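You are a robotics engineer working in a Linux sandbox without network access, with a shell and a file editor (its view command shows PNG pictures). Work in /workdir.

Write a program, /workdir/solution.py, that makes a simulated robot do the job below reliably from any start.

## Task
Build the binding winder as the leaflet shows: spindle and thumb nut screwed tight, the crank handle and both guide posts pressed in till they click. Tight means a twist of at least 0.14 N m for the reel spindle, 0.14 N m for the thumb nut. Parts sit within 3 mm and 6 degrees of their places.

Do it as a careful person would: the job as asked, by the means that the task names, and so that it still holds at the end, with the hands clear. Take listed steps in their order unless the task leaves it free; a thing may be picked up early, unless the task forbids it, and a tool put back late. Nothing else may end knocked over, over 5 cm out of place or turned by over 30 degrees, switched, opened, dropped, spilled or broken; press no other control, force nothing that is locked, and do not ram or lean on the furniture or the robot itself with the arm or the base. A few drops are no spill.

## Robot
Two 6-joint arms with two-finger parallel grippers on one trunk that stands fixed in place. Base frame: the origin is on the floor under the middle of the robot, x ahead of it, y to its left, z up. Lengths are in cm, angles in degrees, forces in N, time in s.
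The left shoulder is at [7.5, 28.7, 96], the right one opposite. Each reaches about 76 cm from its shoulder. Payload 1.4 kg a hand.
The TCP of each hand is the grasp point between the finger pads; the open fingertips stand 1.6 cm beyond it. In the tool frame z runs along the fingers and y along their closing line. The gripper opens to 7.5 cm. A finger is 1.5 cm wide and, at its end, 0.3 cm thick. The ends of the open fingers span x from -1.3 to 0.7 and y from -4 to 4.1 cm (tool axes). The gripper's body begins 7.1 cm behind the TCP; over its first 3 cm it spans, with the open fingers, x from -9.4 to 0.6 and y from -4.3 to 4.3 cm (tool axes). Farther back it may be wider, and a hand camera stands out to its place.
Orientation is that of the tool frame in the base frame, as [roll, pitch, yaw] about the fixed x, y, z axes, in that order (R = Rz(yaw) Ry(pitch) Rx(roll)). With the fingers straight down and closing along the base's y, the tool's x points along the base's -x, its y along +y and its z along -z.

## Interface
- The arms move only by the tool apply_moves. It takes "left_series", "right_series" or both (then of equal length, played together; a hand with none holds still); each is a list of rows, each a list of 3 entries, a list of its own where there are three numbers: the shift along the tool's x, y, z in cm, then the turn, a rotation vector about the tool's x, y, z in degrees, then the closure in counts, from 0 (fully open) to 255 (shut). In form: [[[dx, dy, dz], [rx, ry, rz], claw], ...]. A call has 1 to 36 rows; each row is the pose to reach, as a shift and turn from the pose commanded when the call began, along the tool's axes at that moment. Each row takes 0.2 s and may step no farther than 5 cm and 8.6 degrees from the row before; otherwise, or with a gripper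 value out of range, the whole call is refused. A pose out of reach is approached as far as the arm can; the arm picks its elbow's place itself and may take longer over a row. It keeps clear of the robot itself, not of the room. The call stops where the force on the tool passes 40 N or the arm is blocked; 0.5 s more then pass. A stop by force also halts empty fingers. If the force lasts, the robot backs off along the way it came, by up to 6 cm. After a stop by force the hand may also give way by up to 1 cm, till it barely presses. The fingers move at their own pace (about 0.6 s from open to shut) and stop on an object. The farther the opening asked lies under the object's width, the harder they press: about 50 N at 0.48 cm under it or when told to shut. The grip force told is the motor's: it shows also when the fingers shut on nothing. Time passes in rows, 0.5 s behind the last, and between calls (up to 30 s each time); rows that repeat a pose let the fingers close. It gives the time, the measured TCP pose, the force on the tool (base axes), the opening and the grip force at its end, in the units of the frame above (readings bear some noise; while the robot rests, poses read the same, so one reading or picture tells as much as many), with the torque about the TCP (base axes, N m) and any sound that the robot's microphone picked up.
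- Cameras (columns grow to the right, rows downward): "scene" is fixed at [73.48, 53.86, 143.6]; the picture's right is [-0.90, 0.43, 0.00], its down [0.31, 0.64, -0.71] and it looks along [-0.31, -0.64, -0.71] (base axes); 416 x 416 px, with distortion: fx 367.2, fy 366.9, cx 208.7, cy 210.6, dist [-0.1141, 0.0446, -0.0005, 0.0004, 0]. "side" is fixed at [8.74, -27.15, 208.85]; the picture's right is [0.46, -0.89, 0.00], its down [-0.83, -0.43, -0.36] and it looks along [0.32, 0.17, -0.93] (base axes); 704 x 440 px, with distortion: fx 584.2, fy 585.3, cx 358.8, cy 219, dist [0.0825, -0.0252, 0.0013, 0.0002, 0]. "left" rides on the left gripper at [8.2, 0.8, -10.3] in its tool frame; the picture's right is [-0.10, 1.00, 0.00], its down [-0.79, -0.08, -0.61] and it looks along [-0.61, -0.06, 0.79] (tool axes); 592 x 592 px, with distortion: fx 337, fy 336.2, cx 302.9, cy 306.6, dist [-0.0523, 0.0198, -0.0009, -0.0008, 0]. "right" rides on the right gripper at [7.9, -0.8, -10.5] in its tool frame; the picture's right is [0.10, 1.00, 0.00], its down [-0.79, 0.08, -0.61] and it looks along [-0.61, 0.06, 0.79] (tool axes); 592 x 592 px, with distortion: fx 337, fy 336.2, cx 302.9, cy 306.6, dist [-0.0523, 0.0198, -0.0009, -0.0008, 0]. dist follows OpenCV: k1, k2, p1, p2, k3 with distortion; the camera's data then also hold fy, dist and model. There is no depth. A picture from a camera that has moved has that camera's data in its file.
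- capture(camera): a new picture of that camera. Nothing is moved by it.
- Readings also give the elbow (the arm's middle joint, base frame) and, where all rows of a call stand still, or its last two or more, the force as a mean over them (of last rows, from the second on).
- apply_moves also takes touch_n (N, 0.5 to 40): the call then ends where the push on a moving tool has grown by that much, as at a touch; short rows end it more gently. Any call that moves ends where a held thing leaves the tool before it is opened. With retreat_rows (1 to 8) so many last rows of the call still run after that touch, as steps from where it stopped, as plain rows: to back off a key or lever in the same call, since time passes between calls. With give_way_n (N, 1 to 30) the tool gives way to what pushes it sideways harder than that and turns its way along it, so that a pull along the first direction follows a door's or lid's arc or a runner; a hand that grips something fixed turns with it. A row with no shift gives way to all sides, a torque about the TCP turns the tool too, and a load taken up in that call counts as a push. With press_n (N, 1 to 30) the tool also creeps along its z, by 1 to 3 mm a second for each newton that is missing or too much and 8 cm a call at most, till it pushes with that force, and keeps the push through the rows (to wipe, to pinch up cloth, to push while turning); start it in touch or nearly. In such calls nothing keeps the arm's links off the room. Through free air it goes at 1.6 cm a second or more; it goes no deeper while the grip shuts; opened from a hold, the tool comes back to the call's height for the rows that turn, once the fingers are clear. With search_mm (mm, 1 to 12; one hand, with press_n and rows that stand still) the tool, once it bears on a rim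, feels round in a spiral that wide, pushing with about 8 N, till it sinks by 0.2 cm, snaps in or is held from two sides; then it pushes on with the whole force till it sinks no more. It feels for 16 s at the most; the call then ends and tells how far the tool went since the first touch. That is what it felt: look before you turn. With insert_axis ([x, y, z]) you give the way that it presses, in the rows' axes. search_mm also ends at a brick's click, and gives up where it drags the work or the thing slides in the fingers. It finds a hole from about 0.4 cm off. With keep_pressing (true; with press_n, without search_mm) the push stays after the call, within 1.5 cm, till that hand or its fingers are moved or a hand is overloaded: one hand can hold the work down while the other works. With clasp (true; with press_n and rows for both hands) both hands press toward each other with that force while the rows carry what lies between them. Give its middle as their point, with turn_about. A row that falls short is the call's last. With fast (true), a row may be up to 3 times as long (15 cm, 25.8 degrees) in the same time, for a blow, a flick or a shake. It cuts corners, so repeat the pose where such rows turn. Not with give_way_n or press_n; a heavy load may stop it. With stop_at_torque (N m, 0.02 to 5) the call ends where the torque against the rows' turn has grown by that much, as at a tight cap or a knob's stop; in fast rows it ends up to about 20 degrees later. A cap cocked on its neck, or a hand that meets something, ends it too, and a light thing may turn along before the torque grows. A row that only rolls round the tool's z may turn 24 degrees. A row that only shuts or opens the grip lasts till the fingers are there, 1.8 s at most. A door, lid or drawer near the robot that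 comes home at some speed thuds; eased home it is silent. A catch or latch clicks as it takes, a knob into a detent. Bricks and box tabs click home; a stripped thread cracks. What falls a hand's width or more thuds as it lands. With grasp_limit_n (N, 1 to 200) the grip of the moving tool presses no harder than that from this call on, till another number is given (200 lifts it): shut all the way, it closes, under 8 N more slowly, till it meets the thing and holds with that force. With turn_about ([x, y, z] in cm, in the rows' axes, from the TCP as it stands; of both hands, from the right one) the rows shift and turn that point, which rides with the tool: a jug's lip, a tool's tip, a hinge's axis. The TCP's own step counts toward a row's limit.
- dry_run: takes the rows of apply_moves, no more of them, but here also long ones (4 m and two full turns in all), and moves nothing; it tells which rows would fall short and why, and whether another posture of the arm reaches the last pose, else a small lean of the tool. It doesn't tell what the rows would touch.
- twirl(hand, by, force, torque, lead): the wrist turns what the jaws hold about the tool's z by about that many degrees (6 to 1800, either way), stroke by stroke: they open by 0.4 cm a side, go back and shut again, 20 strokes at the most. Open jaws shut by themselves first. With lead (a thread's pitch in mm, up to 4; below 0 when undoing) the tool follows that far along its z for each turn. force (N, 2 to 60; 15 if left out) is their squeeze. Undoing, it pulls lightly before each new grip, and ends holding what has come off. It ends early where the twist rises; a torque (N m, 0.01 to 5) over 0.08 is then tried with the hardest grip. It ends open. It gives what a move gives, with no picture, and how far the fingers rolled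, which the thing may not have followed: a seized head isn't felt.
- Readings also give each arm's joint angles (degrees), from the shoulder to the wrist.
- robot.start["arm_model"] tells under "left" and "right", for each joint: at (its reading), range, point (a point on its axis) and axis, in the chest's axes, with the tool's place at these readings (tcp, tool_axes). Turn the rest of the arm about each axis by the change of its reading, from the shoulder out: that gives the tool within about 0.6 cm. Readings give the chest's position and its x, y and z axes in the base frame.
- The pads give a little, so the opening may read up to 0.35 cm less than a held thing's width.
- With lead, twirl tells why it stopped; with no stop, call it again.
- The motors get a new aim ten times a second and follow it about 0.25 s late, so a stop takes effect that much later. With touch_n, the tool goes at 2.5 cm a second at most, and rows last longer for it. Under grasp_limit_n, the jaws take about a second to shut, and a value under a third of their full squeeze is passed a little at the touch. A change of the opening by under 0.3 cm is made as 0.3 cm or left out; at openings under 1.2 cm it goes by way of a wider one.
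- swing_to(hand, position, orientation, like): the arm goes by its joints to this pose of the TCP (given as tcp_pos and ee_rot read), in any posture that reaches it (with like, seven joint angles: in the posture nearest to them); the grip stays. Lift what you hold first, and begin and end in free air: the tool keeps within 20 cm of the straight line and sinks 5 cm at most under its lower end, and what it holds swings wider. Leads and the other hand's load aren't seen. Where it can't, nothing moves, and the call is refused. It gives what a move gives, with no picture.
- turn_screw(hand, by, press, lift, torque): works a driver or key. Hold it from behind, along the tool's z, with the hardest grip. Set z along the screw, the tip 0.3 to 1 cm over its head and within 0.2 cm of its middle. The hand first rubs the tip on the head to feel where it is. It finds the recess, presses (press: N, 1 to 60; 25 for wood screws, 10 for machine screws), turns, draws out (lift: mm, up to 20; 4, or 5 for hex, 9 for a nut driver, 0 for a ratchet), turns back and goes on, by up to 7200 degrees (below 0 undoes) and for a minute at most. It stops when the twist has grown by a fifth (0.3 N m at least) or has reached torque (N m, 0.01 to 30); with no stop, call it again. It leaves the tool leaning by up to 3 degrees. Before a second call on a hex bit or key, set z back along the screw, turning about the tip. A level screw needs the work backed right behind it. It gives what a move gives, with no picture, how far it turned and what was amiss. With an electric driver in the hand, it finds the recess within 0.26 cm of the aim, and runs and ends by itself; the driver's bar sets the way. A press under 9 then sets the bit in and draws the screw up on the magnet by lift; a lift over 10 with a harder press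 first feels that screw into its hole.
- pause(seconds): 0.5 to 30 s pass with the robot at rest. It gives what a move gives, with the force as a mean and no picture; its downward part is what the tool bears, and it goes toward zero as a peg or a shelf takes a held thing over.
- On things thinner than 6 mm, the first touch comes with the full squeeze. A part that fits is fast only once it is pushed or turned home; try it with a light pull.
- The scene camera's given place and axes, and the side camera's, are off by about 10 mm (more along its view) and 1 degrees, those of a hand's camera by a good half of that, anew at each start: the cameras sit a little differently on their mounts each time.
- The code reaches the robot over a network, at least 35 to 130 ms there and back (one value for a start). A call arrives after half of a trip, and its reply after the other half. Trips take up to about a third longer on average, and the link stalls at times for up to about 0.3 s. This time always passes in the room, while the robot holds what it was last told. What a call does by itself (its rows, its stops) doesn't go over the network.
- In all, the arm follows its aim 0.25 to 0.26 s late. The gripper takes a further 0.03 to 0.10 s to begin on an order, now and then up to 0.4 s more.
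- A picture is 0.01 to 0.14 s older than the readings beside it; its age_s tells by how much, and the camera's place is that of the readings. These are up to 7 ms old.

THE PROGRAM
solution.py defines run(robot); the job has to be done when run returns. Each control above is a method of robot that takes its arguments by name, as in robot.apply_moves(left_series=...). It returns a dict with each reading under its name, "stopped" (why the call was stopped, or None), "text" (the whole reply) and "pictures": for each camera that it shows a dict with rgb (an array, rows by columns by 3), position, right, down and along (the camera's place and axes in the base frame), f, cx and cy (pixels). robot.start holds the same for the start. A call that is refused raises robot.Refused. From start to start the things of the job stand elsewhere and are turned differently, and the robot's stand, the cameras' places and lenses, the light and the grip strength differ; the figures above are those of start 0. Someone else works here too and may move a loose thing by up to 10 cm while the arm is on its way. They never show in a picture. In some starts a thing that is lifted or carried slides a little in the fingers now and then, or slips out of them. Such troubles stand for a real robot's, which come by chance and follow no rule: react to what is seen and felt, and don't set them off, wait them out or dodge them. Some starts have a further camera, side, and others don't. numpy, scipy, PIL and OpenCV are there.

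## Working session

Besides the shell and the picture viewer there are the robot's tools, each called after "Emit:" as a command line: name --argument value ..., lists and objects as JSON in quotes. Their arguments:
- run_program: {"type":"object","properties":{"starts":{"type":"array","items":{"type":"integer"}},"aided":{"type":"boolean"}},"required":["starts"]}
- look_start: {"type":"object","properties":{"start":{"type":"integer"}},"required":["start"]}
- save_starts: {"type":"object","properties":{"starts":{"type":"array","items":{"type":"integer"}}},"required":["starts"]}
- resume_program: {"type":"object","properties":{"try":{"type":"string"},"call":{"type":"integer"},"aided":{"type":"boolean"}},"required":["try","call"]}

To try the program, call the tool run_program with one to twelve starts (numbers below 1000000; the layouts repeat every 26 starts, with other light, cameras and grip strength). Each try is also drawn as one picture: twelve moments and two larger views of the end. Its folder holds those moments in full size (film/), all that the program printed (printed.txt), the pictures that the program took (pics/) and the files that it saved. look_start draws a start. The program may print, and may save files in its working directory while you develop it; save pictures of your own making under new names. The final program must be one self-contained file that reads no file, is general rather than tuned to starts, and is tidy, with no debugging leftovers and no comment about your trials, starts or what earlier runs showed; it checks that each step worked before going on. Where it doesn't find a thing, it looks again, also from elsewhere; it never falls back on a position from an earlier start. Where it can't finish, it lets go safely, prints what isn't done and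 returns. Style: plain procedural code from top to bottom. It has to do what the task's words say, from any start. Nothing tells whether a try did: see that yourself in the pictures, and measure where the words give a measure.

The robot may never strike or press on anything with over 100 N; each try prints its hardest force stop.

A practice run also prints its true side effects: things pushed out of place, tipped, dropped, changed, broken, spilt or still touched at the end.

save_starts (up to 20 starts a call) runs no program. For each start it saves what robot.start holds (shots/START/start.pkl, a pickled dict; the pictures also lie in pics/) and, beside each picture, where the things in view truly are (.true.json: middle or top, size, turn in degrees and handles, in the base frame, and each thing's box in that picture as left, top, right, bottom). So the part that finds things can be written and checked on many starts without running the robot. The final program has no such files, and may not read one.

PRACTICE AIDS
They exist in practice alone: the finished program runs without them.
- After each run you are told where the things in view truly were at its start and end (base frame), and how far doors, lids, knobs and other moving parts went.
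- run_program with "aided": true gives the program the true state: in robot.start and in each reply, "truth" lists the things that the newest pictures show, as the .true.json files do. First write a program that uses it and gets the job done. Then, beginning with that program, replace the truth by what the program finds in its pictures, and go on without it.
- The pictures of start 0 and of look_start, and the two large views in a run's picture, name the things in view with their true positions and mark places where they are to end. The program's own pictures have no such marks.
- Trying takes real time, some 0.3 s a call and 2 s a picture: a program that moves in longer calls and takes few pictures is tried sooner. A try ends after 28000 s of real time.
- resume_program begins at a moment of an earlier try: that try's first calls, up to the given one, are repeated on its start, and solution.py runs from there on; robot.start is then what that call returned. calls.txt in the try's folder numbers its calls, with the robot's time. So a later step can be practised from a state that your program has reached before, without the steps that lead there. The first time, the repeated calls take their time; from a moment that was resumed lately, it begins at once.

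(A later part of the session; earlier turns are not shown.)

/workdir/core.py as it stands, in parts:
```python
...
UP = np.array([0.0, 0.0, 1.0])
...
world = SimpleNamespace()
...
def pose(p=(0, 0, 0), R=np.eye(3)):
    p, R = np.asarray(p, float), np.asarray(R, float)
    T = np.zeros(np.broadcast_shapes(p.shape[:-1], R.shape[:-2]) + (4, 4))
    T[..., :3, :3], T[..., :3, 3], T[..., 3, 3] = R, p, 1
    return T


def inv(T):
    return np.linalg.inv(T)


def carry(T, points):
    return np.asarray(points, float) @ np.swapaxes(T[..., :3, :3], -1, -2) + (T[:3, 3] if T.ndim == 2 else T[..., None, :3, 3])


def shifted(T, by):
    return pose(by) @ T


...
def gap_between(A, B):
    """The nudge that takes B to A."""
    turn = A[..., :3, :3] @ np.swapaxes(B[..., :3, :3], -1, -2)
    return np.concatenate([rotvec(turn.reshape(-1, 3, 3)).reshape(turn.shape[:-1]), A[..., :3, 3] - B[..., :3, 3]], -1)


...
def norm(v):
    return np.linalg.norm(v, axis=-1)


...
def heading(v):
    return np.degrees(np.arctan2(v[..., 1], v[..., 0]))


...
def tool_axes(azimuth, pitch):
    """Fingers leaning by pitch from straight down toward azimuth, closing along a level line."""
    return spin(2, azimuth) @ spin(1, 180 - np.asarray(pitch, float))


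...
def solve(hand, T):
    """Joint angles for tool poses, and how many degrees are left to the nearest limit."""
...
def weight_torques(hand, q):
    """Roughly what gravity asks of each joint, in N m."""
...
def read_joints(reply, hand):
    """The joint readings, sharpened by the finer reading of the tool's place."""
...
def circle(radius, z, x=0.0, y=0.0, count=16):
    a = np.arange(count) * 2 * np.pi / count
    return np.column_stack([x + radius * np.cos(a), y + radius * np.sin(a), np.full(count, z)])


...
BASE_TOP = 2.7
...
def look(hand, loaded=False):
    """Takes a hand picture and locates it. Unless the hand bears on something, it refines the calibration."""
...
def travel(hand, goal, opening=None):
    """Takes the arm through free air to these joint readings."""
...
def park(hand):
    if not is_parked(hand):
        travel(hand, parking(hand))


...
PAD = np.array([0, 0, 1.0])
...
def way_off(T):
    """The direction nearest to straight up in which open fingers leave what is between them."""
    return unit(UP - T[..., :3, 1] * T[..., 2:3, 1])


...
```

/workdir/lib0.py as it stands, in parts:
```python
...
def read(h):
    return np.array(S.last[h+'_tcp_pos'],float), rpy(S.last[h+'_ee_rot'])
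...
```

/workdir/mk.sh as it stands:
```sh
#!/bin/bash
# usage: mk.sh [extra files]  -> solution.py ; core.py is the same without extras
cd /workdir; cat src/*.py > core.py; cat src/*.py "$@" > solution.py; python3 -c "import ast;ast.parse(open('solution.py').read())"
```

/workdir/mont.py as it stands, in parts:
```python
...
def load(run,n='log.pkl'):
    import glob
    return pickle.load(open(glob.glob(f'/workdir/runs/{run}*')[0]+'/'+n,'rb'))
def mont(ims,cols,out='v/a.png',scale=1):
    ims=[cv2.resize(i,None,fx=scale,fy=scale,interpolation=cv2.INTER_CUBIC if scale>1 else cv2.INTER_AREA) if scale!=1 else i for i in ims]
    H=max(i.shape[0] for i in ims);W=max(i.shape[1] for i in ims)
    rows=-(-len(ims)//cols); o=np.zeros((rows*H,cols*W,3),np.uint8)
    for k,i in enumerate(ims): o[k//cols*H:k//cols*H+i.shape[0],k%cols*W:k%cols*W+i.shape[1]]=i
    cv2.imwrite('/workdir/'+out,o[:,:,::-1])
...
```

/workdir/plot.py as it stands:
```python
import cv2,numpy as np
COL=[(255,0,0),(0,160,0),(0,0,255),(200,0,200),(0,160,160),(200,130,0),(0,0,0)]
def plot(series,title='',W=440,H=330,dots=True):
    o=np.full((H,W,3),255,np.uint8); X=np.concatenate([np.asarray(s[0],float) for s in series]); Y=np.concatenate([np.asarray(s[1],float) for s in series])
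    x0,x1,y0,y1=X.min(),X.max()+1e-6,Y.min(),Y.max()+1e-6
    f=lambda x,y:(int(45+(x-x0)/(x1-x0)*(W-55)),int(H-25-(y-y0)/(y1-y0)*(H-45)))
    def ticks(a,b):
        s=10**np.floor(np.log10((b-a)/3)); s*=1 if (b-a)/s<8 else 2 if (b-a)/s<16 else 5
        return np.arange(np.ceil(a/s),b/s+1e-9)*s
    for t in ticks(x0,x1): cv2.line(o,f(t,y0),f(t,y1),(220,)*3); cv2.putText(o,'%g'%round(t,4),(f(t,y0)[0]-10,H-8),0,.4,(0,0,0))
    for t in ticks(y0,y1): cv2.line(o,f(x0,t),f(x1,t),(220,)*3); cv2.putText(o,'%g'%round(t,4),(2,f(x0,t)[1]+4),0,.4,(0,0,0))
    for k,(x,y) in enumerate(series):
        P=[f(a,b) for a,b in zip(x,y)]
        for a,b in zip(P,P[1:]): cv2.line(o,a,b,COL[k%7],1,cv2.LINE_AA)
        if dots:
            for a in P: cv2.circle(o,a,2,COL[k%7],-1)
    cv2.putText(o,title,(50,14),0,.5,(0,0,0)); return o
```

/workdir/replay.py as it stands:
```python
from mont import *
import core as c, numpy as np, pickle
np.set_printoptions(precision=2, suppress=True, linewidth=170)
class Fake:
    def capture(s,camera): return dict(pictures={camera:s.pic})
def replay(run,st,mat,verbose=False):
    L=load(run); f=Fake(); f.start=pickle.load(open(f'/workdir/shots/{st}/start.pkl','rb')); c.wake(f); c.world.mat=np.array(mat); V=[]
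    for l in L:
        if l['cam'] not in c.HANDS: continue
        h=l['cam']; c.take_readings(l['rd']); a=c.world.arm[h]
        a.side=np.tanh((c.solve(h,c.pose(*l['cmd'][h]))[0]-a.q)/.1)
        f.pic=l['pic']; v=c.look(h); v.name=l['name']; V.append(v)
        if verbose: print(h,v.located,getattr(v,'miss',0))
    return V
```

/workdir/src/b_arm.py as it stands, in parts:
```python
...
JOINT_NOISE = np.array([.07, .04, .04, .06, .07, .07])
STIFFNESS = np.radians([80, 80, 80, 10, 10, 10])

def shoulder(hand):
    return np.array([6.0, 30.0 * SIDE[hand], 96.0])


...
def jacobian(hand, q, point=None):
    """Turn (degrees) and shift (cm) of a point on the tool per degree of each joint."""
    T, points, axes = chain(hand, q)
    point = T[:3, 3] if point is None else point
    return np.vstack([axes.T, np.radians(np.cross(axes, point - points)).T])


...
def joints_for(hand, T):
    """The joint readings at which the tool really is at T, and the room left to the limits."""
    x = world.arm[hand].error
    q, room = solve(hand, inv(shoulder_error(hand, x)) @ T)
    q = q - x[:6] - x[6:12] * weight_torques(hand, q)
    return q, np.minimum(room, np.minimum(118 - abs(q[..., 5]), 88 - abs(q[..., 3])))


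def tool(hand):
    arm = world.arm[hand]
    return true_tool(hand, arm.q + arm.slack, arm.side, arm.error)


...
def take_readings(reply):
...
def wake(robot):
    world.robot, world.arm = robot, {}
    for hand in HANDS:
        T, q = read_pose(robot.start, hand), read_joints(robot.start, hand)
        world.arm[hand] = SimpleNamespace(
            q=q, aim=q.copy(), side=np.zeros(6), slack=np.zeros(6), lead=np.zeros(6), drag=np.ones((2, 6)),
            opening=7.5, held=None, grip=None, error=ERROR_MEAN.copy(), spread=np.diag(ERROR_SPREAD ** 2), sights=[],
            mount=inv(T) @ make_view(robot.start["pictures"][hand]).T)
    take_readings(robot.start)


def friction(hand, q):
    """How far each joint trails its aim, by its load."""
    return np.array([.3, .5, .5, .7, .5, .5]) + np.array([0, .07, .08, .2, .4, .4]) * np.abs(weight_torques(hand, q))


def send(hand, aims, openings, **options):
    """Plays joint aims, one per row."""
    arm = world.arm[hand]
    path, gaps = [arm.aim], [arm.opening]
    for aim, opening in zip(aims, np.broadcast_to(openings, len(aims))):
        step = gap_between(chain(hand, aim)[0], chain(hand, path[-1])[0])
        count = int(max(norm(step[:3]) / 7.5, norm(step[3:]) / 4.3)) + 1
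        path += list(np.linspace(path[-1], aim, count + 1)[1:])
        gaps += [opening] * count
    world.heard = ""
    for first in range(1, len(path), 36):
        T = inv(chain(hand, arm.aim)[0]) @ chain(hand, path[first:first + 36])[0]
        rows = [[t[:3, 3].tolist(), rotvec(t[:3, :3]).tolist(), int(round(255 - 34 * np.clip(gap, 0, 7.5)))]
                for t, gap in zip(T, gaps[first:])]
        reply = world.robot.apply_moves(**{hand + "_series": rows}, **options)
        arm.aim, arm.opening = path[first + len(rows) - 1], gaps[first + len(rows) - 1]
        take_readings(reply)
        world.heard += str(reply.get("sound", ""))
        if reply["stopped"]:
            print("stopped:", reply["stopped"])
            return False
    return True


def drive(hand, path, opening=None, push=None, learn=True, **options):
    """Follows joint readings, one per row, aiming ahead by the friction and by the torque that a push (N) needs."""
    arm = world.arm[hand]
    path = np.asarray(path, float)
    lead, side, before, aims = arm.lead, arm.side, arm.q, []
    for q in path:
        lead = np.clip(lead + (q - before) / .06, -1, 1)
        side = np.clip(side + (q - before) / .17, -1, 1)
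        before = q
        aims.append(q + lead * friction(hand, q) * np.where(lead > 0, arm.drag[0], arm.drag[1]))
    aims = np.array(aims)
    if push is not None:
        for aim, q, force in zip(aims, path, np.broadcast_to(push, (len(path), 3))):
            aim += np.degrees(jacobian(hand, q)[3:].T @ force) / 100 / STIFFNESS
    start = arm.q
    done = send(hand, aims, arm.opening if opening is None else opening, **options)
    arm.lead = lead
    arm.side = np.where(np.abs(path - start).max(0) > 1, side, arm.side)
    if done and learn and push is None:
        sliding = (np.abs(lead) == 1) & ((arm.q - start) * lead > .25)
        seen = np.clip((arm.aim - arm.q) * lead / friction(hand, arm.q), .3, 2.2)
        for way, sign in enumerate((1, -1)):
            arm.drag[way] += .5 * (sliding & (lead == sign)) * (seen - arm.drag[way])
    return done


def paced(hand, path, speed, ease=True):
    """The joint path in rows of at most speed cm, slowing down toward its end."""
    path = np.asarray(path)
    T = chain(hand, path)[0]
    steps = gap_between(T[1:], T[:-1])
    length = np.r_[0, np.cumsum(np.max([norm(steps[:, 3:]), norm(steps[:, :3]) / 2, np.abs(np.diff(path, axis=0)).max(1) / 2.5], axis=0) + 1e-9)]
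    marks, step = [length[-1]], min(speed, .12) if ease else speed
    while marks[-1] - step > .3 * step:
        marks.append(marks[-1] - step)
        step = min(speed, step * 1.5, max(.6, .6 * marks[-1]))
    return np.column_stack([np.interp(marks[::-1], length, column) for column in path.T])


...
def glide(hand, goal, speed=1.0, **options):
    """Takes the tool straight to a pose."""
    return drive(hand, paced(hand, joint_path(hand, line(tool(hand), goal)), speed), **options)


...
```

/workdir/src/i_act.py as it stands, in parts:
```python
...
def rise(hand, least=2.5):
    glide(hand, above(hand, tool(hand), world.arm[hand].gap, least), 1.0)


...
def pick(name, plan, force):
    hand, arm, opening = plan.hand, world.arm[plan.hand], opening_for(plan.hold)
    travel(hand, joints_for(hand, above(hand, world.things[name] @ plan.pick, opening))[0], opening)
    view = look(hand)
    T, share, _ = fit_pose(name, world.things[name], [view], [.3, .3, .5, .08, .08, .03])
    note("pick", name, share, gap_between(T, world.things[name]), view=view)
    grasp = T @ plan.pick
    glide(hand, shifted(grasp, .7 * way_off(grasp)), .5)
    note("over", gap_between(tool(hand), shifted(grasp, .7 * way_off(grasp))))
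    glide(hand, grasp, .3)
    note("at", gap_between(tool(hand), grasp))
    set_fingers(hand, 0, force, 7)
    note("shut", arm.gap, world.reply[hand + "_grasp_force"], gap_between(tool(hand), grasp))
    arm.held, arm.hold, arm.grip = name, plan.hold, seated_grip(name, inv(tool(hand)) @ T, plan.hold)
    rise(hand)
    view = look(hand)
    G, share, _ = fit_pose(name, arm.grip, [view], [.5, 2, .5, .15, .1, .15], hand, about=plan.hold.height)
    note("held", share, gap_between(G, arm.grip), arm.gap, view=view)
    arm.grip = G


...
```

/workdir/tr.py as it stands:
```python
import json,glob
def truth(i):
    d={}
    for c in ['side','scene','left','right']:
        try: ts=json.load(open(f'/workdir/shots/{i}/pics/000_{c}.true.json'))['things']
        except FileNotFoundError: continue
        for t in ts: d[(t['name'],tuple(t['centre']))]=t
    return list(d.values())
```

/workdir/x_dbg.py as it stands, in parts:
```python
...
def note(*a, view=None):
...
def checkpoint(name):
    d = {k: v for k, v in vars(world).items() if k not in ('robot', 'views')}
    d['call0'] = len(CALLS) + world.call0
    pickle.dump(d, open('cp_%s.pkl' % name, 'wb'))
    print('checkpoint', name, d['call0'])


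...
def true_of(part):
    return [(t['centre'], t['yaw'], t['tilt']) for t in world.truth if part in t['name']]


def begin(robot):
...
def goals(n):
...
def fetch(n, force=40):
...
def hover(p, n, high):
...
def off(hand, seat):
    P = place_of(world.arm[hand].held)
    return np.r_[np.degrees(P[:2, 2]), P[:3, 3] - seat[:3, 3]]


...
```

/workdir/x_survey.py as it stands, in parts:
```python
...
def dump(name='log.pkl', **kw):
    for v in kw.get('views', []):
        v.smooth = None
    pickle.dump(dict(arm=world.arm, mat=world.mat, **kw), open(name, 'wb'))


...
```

View /workdir/v/a.png

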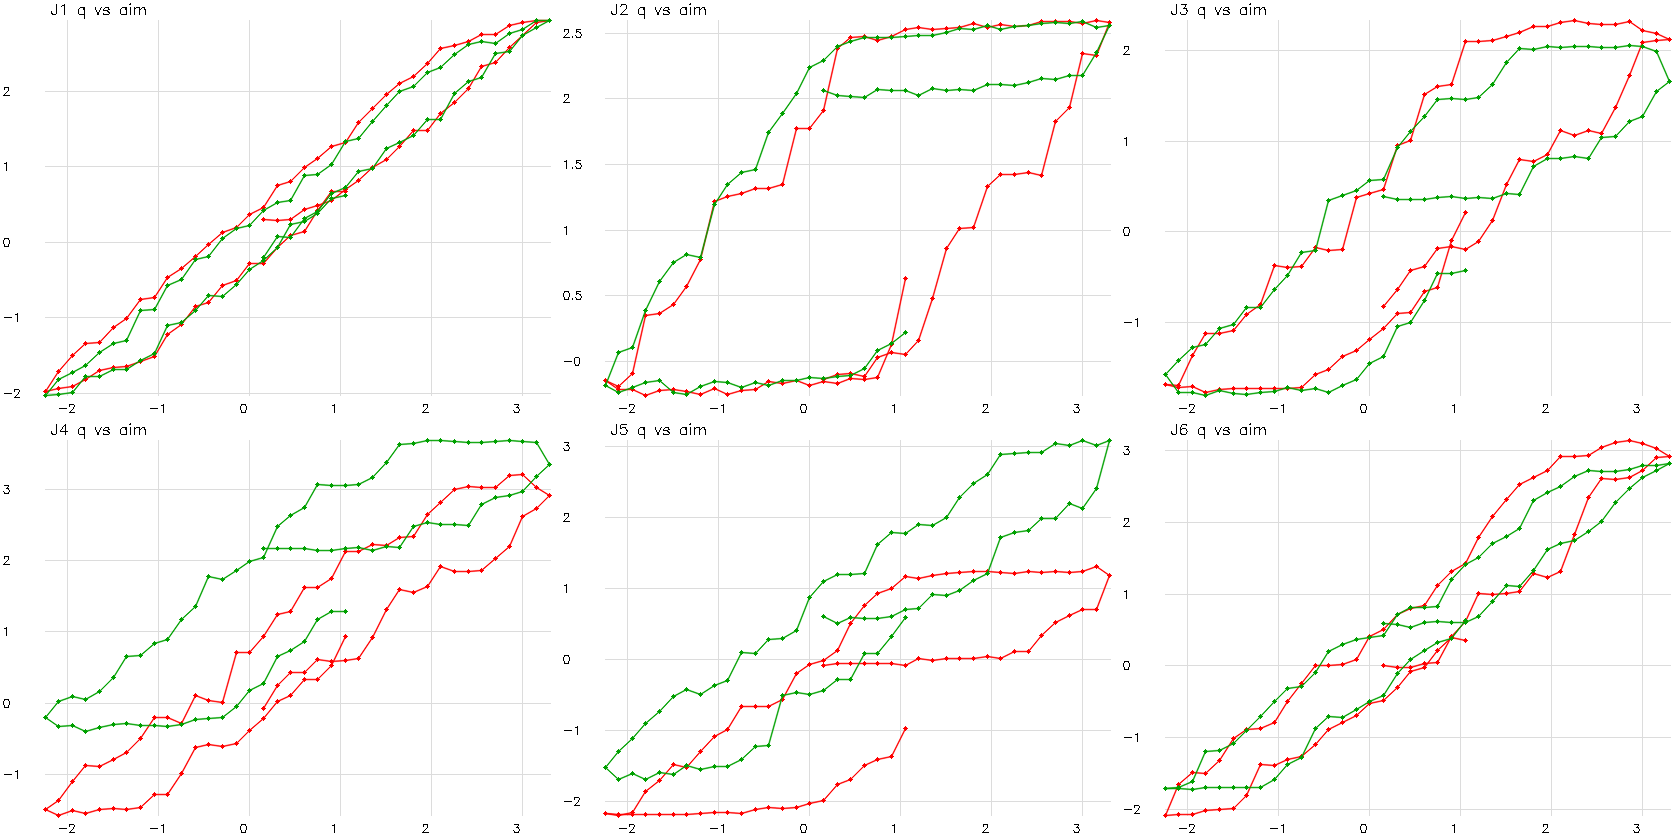

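```bash
cd /workdir && cat > t3.py <<'E'
from dbg import *
from plot import *
ser=[[] for j in range(6)]
for r in('008_start4','008_start11','008_start19'):
  L=load(r)
  for h in c.HANDS:
    prev=None; D=[]
    for l in L:
        if l['cam']!=h or l['name']!='cal': continue
        q=c.read_joints(l['rd'],h); aim=c.solve(h,c.pose(*l['cmd'][h]))[0]
        if prev is not None: D.append((q-prev,aim-q,c.weight_torques(h,q)))
        prev=q
    D=np.array(D); s=''
    for j in range(6):
        k=abs(D[:,0,j])>2; sg=np.sign(D[k,0,j]); t=D[k,2,j]; y=D[k,1,j]
        A=np.c_[sg,sg*abs(t),t,1+0*t]; x=np.linalg.solve(A.T@A+np.diag([0,1e-3,1e-3,1e-1]),A.T@y); s+=' | %s %.2f'%(x.round(2),np.std(y-A@x))
        ser[j].append((t,y))
    print(s)
ims=[]
for j in range(6):
    o=plot([(np.array([min(np.min(t) for t,y in ser[j]),max(np.max(t) for t,y in ser[j])+1e-3]),np.array([-2.5,2.5]))],'J%d lag vs torque'%(j+1),560,420)
    x0=min(np.min(t) for t,y in ser[j]);x1=max(np.max(t) for t,y in ser[j])+1e-3
    for k,(t,y) in enumerate(ser[j]):
        for a,b in zip(t,y): cv2.circle(o,(int(45+(a-x0)/(x1-x0)*505),int(395-(b+2.5)/5*375)),3,COL[k],-1)
    ims.append(o)
mont(ims,3)
E
python3 t3.py
```

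```text
 | [0.29 0.   0.   0.01] 0.13 | [ 0.43  0.09  0.01 -0.26] 0.15 | [ 0.2   0.16  0.02 -0.23] 0.25 | [ 0.76  0.84  0.21 -0.07] 0.24 | [ 0.51  0.93 -0.9   0.02] 0.13 | [ 0.86  3.79 -1.39 -0.07] 0.15
 | [ 0.29  0.    0.   -0.05] 0.15 | [ 0.62  0.06 -0.   -0.04] 0.14 | [ 0.8   0.    0.08 -0.55] 0.24 | [ 0.64 -0.26 -0.56  0.02] 0.18 | [ 0.59  0.54 -0.86  0.02] 0.12 | [ 0.53  1.27  1.49 -0.05] 0.20
 | [ 0.31  0.    0.   -0.02] 0.11 | [ 0.19  0.12 -0.02 -0.  ] 0.13 | [-1.01  0.39 -0.13  0.48] 0.26 | [ 0.69  0.58  0.32 -0.11] 0.25 | [ 0.76 -0.04 -0.93 -0.01] 0.12 | [0.71 1.33 4.23 0.01] 0.15
 | [0.24 0.   0.   0.05] 0.11 | [ 0.48  0.09 -0.02  0.02] 0.16 | [ 1.28 -0.07  0.07 -0.53] 0.28 | [ 0.73 -0.52 -0.85  0.03] 0.20 | [ 0.61  0.32 -0.94 -0.09] 0.13 | [ 0.84 -1.2   3.67 -0.03] 0.17
 | [0.35 0.   0.   0.02] 0.15 | [ 0.22  0.12 -0.02  0.  ] 0.20 | [ 0.55  0.1   0.08 -0.65] 0.28 | [ 0.85  0.22 -0.04 -0.08] 0.27 | [ 0.7   0.54 -0.42  0.06] 0.09 | [ 0.79  0.34  1.55 -0.01] 0.17
 | [ 0.39  0.    0.   -0.04] 0.12 | [ 0.91  0.05 -0.03  0.24] 0.20 | [ 2.83 -0.35  0.12 -0.88] 0.31 | [ 0.82 -0.35 -1.    0.11] 0.24 | [ 0.62  0.27 -1.04 -0.  ] 0.14 | [ 0.84  0.35  3.28 -0.04] 0.17
```

View /workdir/v/a.png

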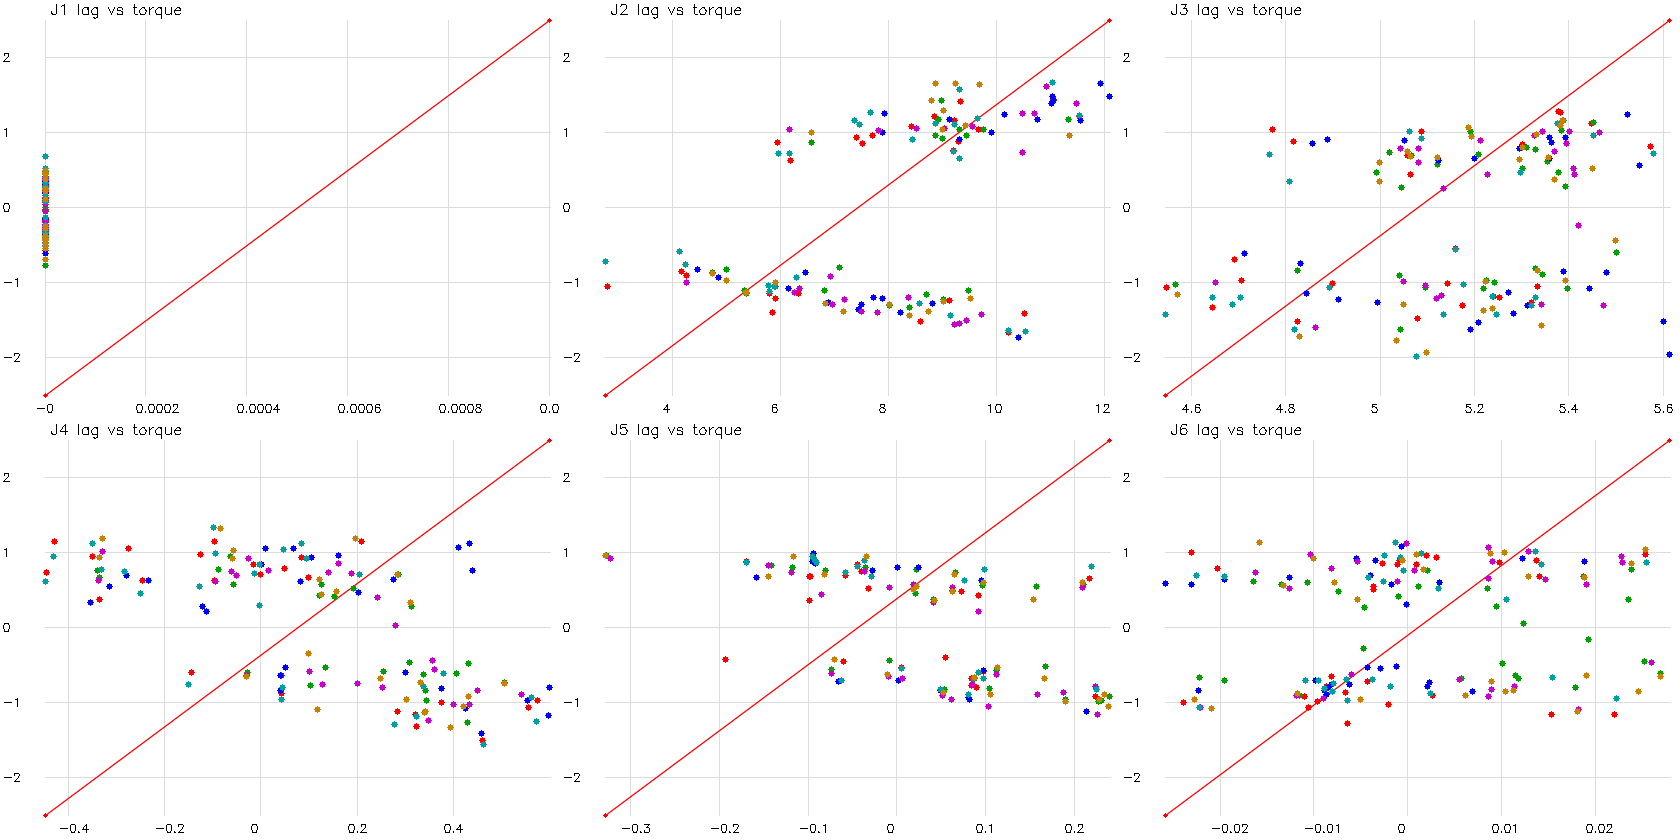

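```bash
cd /workdir && cat > t3.py <<'E'
from dbg import *
from plot import *
sets=[[] for j in range(6)]
for r in('008_start4','008_start11','008_start19'):
  L=load(r)
  for h in c.HANDS:
    prev=None; D=[]
    for l in L:
        if l['cam']!=h or l['name']!='cal': continue
        q=c.read_joints(l['rd'],h); aim=c.solve(h,c.pose(*l['cmd'][h]))[0]
        if prev is not None: D.append((q-prev,aim-q,c.weight_torques(h,q),q))
        prev=q
    D=np.array(D)
    for j in range(6):
        k=abs(D[:,0,j])>2; sg=np.sign(D[k,0,j]); t=D[k,2,j]; y=D[k,1,j]
        A=np.c_[sg,sg*abs(t),t,1+0*t]; x=np.linalg.solve(A.T@A+np.diag([0,1e-2,1e-2,1e-1]),A.T@y)
        sets[j].append((D[k,3,j],y-A@x,sg))
F=np.arange(.01,3,.001); ims=[]
for j in range(6):
    P=[np.mean([np.abs(np.exp(2j*np.pi*np.outer(F,q))@(y*s**m))**2/(y@y) for q,y,s in sets[j]],0) for m in(0,1)]
    ims.append(plot([(F,p) for p in P],'J%d'%(j+1),560,420,False)); print(j+1,[(F[p.argmax()]*360,p.max().round(1)) for p in P])
mont(ims,3)
E
python3 t3.py
```

```text
1 [(np.float64(231.8399999999998), np.float64(2.5)), (np.float64(296.63999999999976), np.float64(2.8))]
2 [(np.float64(583.1999999999995), np.float64(2.4)), (np.float64(54.719999999999956), np.float64(2.5))]
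3 [(np.float64(376.9199999999997), np.float64(2.6)), (np.float64(220.67999999999984), np.float64(2.9))]
4 [(np.float64(804.2399999999992), np.float64(2.3)), (np.float64(458.6399999999996), np.float64(2.5))]
5 [(np.float64(457.9199999999996), np.float64(2.5)), (np.float64(301.31999999999977), np.float64(2.7))]
6 [(np.float64(917.2799999999992), np.float64(2.6)), (np.float64(370.79999999999967), np.float64(2.7))]
```

View /workdir/v/a.png

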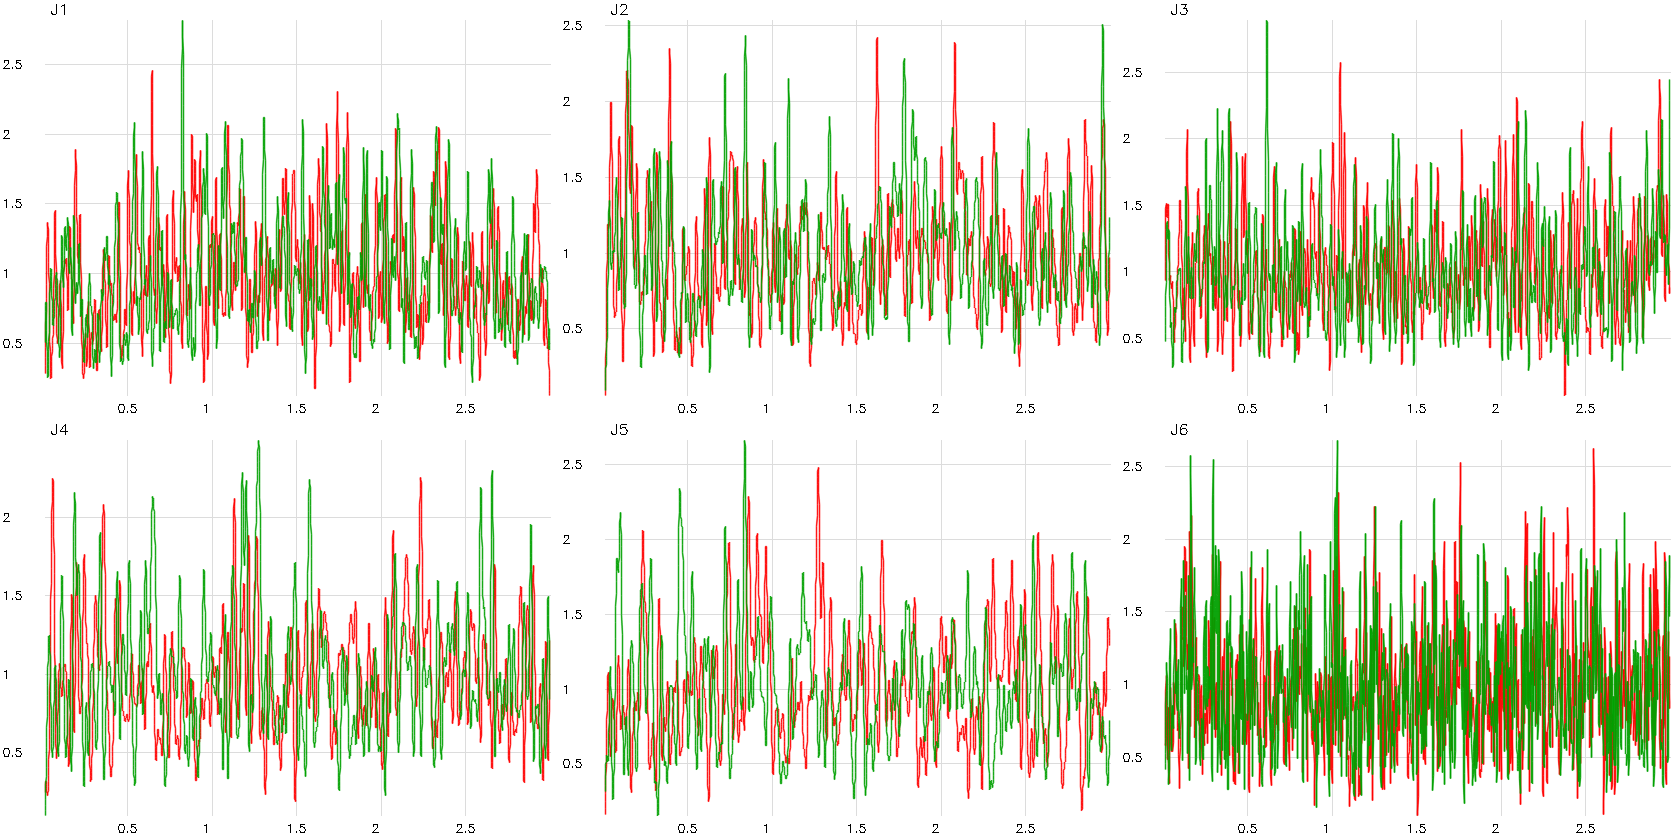

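```bash
cd /workdir && python3 - <<'E'
s=open('src/b_arm.py').read()
a=s.index('def friction(hand, q):'); b=s.index('def send(')
s=s[:a]+'''def push_terms(hand, q, point=None):
    """By how much each joint's aim must lie ahead per N of push at a point of the tool."""
    return np.degrees(jacobian(hand, q, point)[3:].T) / 100 / STIFFNESS[:, None]


def lag_terms(hand, q, lead):
    """What makes the joints trail their aims: friction, bias, the arm's weight and that of the held part."""
    load = weight_torques(hand, q)
    friction = np.array([.31, .5, 1, .72, .63, .7]) + np.array([0, .085, 0, .15, .4, 0]) * np.abs(load)
    return np.column_stack([np.diag(lead * friction), np.eye(6), np.diag(load), push_terms(hand, q)[:, 2] * (world.arm[hand].held is not None)])


def learn_lag(hand, sliding):
    arm = world.arm[hand]
    H = lag_terms(hand, arm.q, arm.lead)[sliding]
    arm.lag_spread = arm.lag_spread + np.diag((LAG_SPREAD / 12) ** 2)
    gain = arm.lag_spread @ H.T @ np.linalg.inv(H @ arm.lag_spread @ H.T + np.diag(RIPPLE[sliding] ** 2))
    arm.lag = arm.lag + gain @ np.clip((arm.aim - arm.q)[sliding] - H @ arm.lag, -1, 1)
    arm.lag_spread = arm.lag_spread - gain @ H @ arm.lag_spread


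'''+s[b:]
a=s.index('def drive('); b=s.index('def paced(')
s=s[:a]+'''def aims_for(hand, path, push=None):
    """Aims for a path of joint readings: ahead by the lag, and by what a push (N) needs."""
    arm, aims = world.arm[hand], []
    before = arm.q
    for q, force in zip(path, np.broadcast_to(0.0 if push is None else push, (len(path), 3))):
        arm.lead = np.clip(arm.lead * np.where(np.abs(q - before) > 1e-4, 1, .5) + (q - before) / .05, -1, 1)
        aims.append(q + lag_terms(hand, q, arm.lead) @ arm.lag + push_terms(hand, q) @ force)
        before = q
    return np.array(aims)


def drive(hand, path, opening=None, push=None, **options):
    """Follows joint readings, one per row."""
    arm = world.arm[hand]
    start, side = arm.q, arm.side
    for step in np.diff(np.vstack([start, path]), axis=0):
        side = np.clip(side + step / .17, -1, 1)
    done = send(hand, aims_for(hand, path, push), arm.opening if opening is None else opening, **options)
    arm.side = np.where(np.abs(path - start).max(0) > 1, side, arm.side)
    if done and push is None:
        learn_lag(hand, (np.abs(arm.lead) == 1) & (((arm.q - start) * arm.lead > .15) | ((path[-1] - arm.q) * arm.lead > 0)))
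    return done


'''+s[b:]
s=s.replace("lead=np.zeros(6), drag=np.ones((2, 6)),\n            opening","lead=np.zeros(6),\n            lag=LAG_MEAN.copy(), lag_spread=np.diag(LAG_SPREAD ** 2), opening")
s=s.replace("STIFFNESS = ","""LAG_MEAN = np.array([1, 1, 1, 1, 1, 1, 0, 0, -.15, 0, 0, 0, 0, -.01, 0, -.4, -.85, 0, .4])
LAG_SPREAD = np.array([.2, .1, .15, .15, .15, .2, .05, .15, .15, .15, .1, .1, 0, .02, .02, .3, .3, 0, .4])
RIPPLE = np.array([.12, .16, .26, .22, .14, .17])
STIFFNESS = """)
s+='''

def sinking(hand, point):
    """The way a point on the tool goes per cm that the shoulder alone lowers it, and the degrees that takes."""
    way = jacobian(hand, world.arm[hand].q, point)[3:, 1]
    return way / -way[2], -1 / way[2]


def home_in(hand, goal, point, tolerance=.05, high=0.0, height_tolerance=.2):
    """Brings the tool near a pose by small moves of few joints; what counts most is where the given point of it is sideways.

    With high, it stops that far above, such that the shoulder alone will lower it onto the pose."""
    arm, local = world.arm[hand], carry(inv(goal), point)
    for attempt in range(12):
        here = carry(tool(hand), local)
        down = sinking(hand, here)[0]
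        W = np.diag(1 / np.array([1.0, 1.0, 2.5, tolerance, tolerance, height_tolerance]))
        W[3:5, 5] = down[:2] / tolerance * (high > 0)
        miss = W @ np.r_[gap_between(goal, tool(hand))[:3], point - high * down - here]
        if max(norm(miss[:2]), abs(miss[2]), norm(miss[3:5]), abs(miss[5])) < 1 + attempt / 12:
            return attempt
        J, best = W @ jacobian(hand, arm.q, here), (np.inf, None)
        for choice in range(1, 64):
            moving = (choice >> np.arange(6)) & 1
            A = J * moving
            step = np.linalg.solve(A.T @ A + np.eye(6) * .3, A.T @ miss)
            best = min(best, (((miss - A @ step) ** 2).sum() + .3 * (step ** 2).sum() + ((.6 * A * RIPPLE) ** 2).sum(), step), key=lambda b: b[0])
        step = best[1]
        step = step - arm.error[12:18] * (np.sign(step) - arm.side) * (step != 0)
        drive(hand, arm.q + np.outer([.5, .85, 1], step))
    return -1
'''
open('src/b_arm.py','w').write(s)
s=open('src/i_act.py').read()
s=s.replace('''    glide(hand, shifted(grasp, .7 * way_off(grasp)), .5)
    note("over", gap_between(tool(hand), shifted(grasp, .7 * way_off(grasp))))
    glide(hand, grasp, .3)
    note("at", gap_between(tool(hand), grasp))
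''','''    glide(hand, shifted(grasp, .25 * way_off(grasp)), .5)
    note("over", gap_between(tool(hand), grasp))
    n = home_in(hand, grasp, carry(grasp, PAD), .15, height_tolerance=.1)
    note("at", n, gap_between(tool(hand), grasp))
''')
open('src/i_act.py','w').write(s)
E
cat > x_e.py <<'E'


def main(robot):
    begin(robot)
    checkpoint('survey')
    h = 'left'; arm = world.arm[h]
    P = carry(world.things['base'], (-3, -2, BASE_TOP))
    T = pose(P, tool_axes(heading(P - shoulder(h)), 30)) @ pose((-.55, 0, -1.55))
    travel(h, joints_for(h, shifted(T, 3 * UP))[0], 0)
    glide(h, shifted(T, .6 * UP), .4)
    n = home_in(h, T, P, .05, .5)
    note('home', n, gap_between(tool(h), T))
    q0 = arm.q.copy(); deg = sinking(h, P)[1]
    rec = []
    def rd(tag, pic=True):
        v = look(h, True) if pic else None
        arm.slack = np.zeros(6)
        r = send and world.robot.pause(seconds=1.0); take_readings(r)
        rec.append(dict(tag=tag, q=arm.q, aim=arm.aim, F=r[h + '_force'], M=r[h + '_ft_torque'], tool=tool(h), cam=v.tool if pic else None))
        note(tag, 'lag', arm.aim - arm.q, 'F', np.array(r[h + '_force']), 'off', gap_between(tool(h), T)[[0, 1, 3, 4, 5]], 'cam', gap_between(v.tool, T)[[0, 1, 3, 4, 5]] if pic else '')
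    for d in (.3, .5, .7):
        drive(h, q0 + np.outer([d - .1, d], [0, deg, 0, 0, 0, 0]), push=np.zeros(3)); rd('d%.1f' % d, False)
    qc = q0 + [0, .5 * deg, 0, 0, 0, 0]
    last = 0
    for f in (2, 5, 10, 15, 20, 25, 10, 0):
        arm.lead[:] = 0
        send(h, [qc + lag_terms(h, qc, 0 * qc) @ arm.lag + push_terms(h, qc, P) @ (-x * UP) for x in np.linspace(last, f, 6)[1:]], 0); last = f
        rd('f%d' % f)
    pickle.dump(rec, open('rec.pkl', 'wb'))
    rise(h); park(h)
    p = fetch('spindle')
    world.plan = p
    hover(p, 'spindle', 2.4)
    seat = goals('spindle')[0][0]
    note('off', off(p.hand, seat), true_of('spindle'))
    checkpoint('hover')
E
./mk.sh x_dbg.py x_e.py
```

```text
(no output)
```

Emit:
run_program --starts '[11]' --aided true

```text
start 11: the program ran to its end; ended at 234 s after 106 calls; force stops 0; side effects: winder axle is still touched; picture: runs/012_start11/film.png
truly, at the start (base frame, cm): spacer ring middle [33.3, -4.8, 74.7], turned 90.0 degrees; teal reel flange middle [53.5, 13.0, 75.1], turned -170.0 degrees; pink binding roll middle [42.3, 21.5, 77.2], turned -93.0 degrees; cream reel flange middle [51.2, -38.5, 75.5], turned -90.0 degrees; reel spindle middle [37.0, 0.2, 75.5], turned -165.0 degrees; thumb nut middle [40.6, -17.6, 75.0], turned 80.0 degrees; crank handle middle [44.1, -25.6, 75.1], turned -161.0 degrees; guide post middle [38.2, -27.3, 80.3], turned -90.0 degrees; guide post middle [38.2, -31.5, 80.3], turned -90.0 degrees; post block middle [38.2, -31.5, 75.2], turned -90.0 degrees; blue class mat middle [48.2, -8.0, 74.1], turned -90.0 degrees; winder base middle [51.7, -8.0, 76.3], turned -90.0 degrees
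truly, at the end (base frame, cm): spacer ring middle [33.3, -4.8, 74.7], turned 90.0 degrees; teal reel flange middle [53.5, 13.0, 75.1], turned -170.0 degrees; pink binding roll middle [42.3, 21.5, 77.2], turned -93.0 degrees; cream reel flange middle [51.2, -38.5, 75.5], turned -90.0 degrees; reel spindle middle [52.2, -12.5, 86.0], turned -34.0 degrees; thumb nut middle [40.6, -17.6, 75.0], turned 80.0 degrees; crank handle middle [44.1, -25.6, 75.1], turned -161.0 degrees; guide post middle [38.2, -27.3, 80.3], turned -90.0 degrees; guide post middle [38.2, -31.5, 80.3], turned -90.0 degrees; winder base middle [51.7, -8.0, 76.3], turned -90.0 degrees; blue class mat middle [48.2, -8.0, 74.1], turned -90.0 degrees; post block middle [38.2, -31.5, 75.2], turned -90.0 degrees; leaflet middle [79.4, -4.3, 87.3], turned -89.0 degrees
block NOT FOUND
post1 NOT FOUND
post2 NOT FOUND
checkpoint survey 44
52 home 5 [-0.28 -0.6  -0.3   0.15 -0.16  0.52]
54 d0.3 lag [-0.03  1.53 -0.08  0.07 -0.03  0.02] F [-1.1  1.4  1. ] off [-0.2  -0.5   0.11 -0.13  0.43] cam 
56 d0.5 lag [-0.03  1.38 -0.27 -0.16  0.01 -0.06] F [-3.5  3.3  1.7] off [-0.01 -0.3   0.07 -0.08  0.12] cam 
58 d0.7 lag [ 0.12  1.57  0.01  0.05 -0.3  -0.08] F [-2.4  2.6  3.6] off [ 0.   -0.26  0.05 -0.07  0.1 ] cam 
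61 f2 lag [-0.04  0.62  0.43  0.87  0.03 -0.  ] F [-0.6  0.3  2.1] off [ 0.   -0.23  0.04 -0.07  0.13] cam [ 0.12 -0.37  0.04  0.    0.19]
64 f5 lag [0.01 1.71 1.08 2.36 0.05 0.02] F [-0.5  0.6  4.5] off [ 0.08 -0.13 -0.   -0.04  0.05] cam [ 0.12 -0.34  0.04  0.    0.19]
67 f10 lag [0.01 3.56 2.2  4.86 0.18 0.  ] F [-1.1  0.   9.6] off [ 0.18  0.02 -0.06  0.   -0.06] cam [ 0.06 -0.45  0.03 -0.    0.19]
70 f15 lag [ 0.02  5.4   3.3   7.13  0.21 -0.04] F [ 1.1 -1.5 13.5] off [ 0.47  0.35 -0.19  0.12 -0.23] cam [ 0.13 -0.38  0.04  0.    0.19]
stopped: stopped in row 5 (left hand): the arm was blocked (hand on something outside); the commanded pose is now the measured one
73 f20 lag [ 0.04  7.64  4.6  10.12  0.2   0.04] F [-0.8  0.4  1.3] off [ 0.04 -0.19  0.02 -0.05  0.07] cam [ 0.04 -0.41  0.04  0.    0.19]
76 f25 lag [ 0.09  9.07  6.56 11.78  0.31  0.08] F [-4.4  3.6  5.2] off [ 0.31  0.18  0.   -0.05  0.  ] cam [ 0.28 -0.1   0.04  0.    0.2 ]
79 f10 lag [-0.06  7.73  1.27 10.54  0.06  0.02] F [ 5.5 -5.4 -0.7] off [-5.2  -6.73  2.02 -1.73  4.21] cam [-5.08 -6.58  2.02 -1.6   4.12]
82 f0 lag [-0.06  9.23 -2.15 12.35 -0.12  0.01] F [ 7.  -4.9 -0.2] off [-12.14 -15.38   4.17  -3.54  10.51] cam [-12.17 -15.53   4.3   -3.44  10.53]
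84 plan spindle right -45.00 4.00 True 2.21
87 pick spindle 0.47 [ 0.03 -0.    0.12  0.01  0.    0.  ]
88 over [-0.13  0.43 -0.39  0.39 -0.4  -0.03]
99 at 11 [0.03 0.19 2.49 0.31 0.05 0.03]
100 shut 1.08 35.00 [-0.01  0.25  2.93  0.25  0.05  0.07]
102 held 0.57 [ 0.13 -0.28  0.13 -0.08 -0.01 -0.09] 1.08
106 sight 0.60 [ 0.12  1.07  0.12  0.04 -0.02  0.11] [0.72 0.26 0.73 0.06 0.02 0.08]
106 base 1.00 [ 0.    0.    0.01 -0.03  0.    0.01] [np.True_]
106 off [-0.69 -1.22  0.59  0.17  2.94] [([52.2, -12.5, 86.0], -34.0, 1)]
checkpoint hover 106
```

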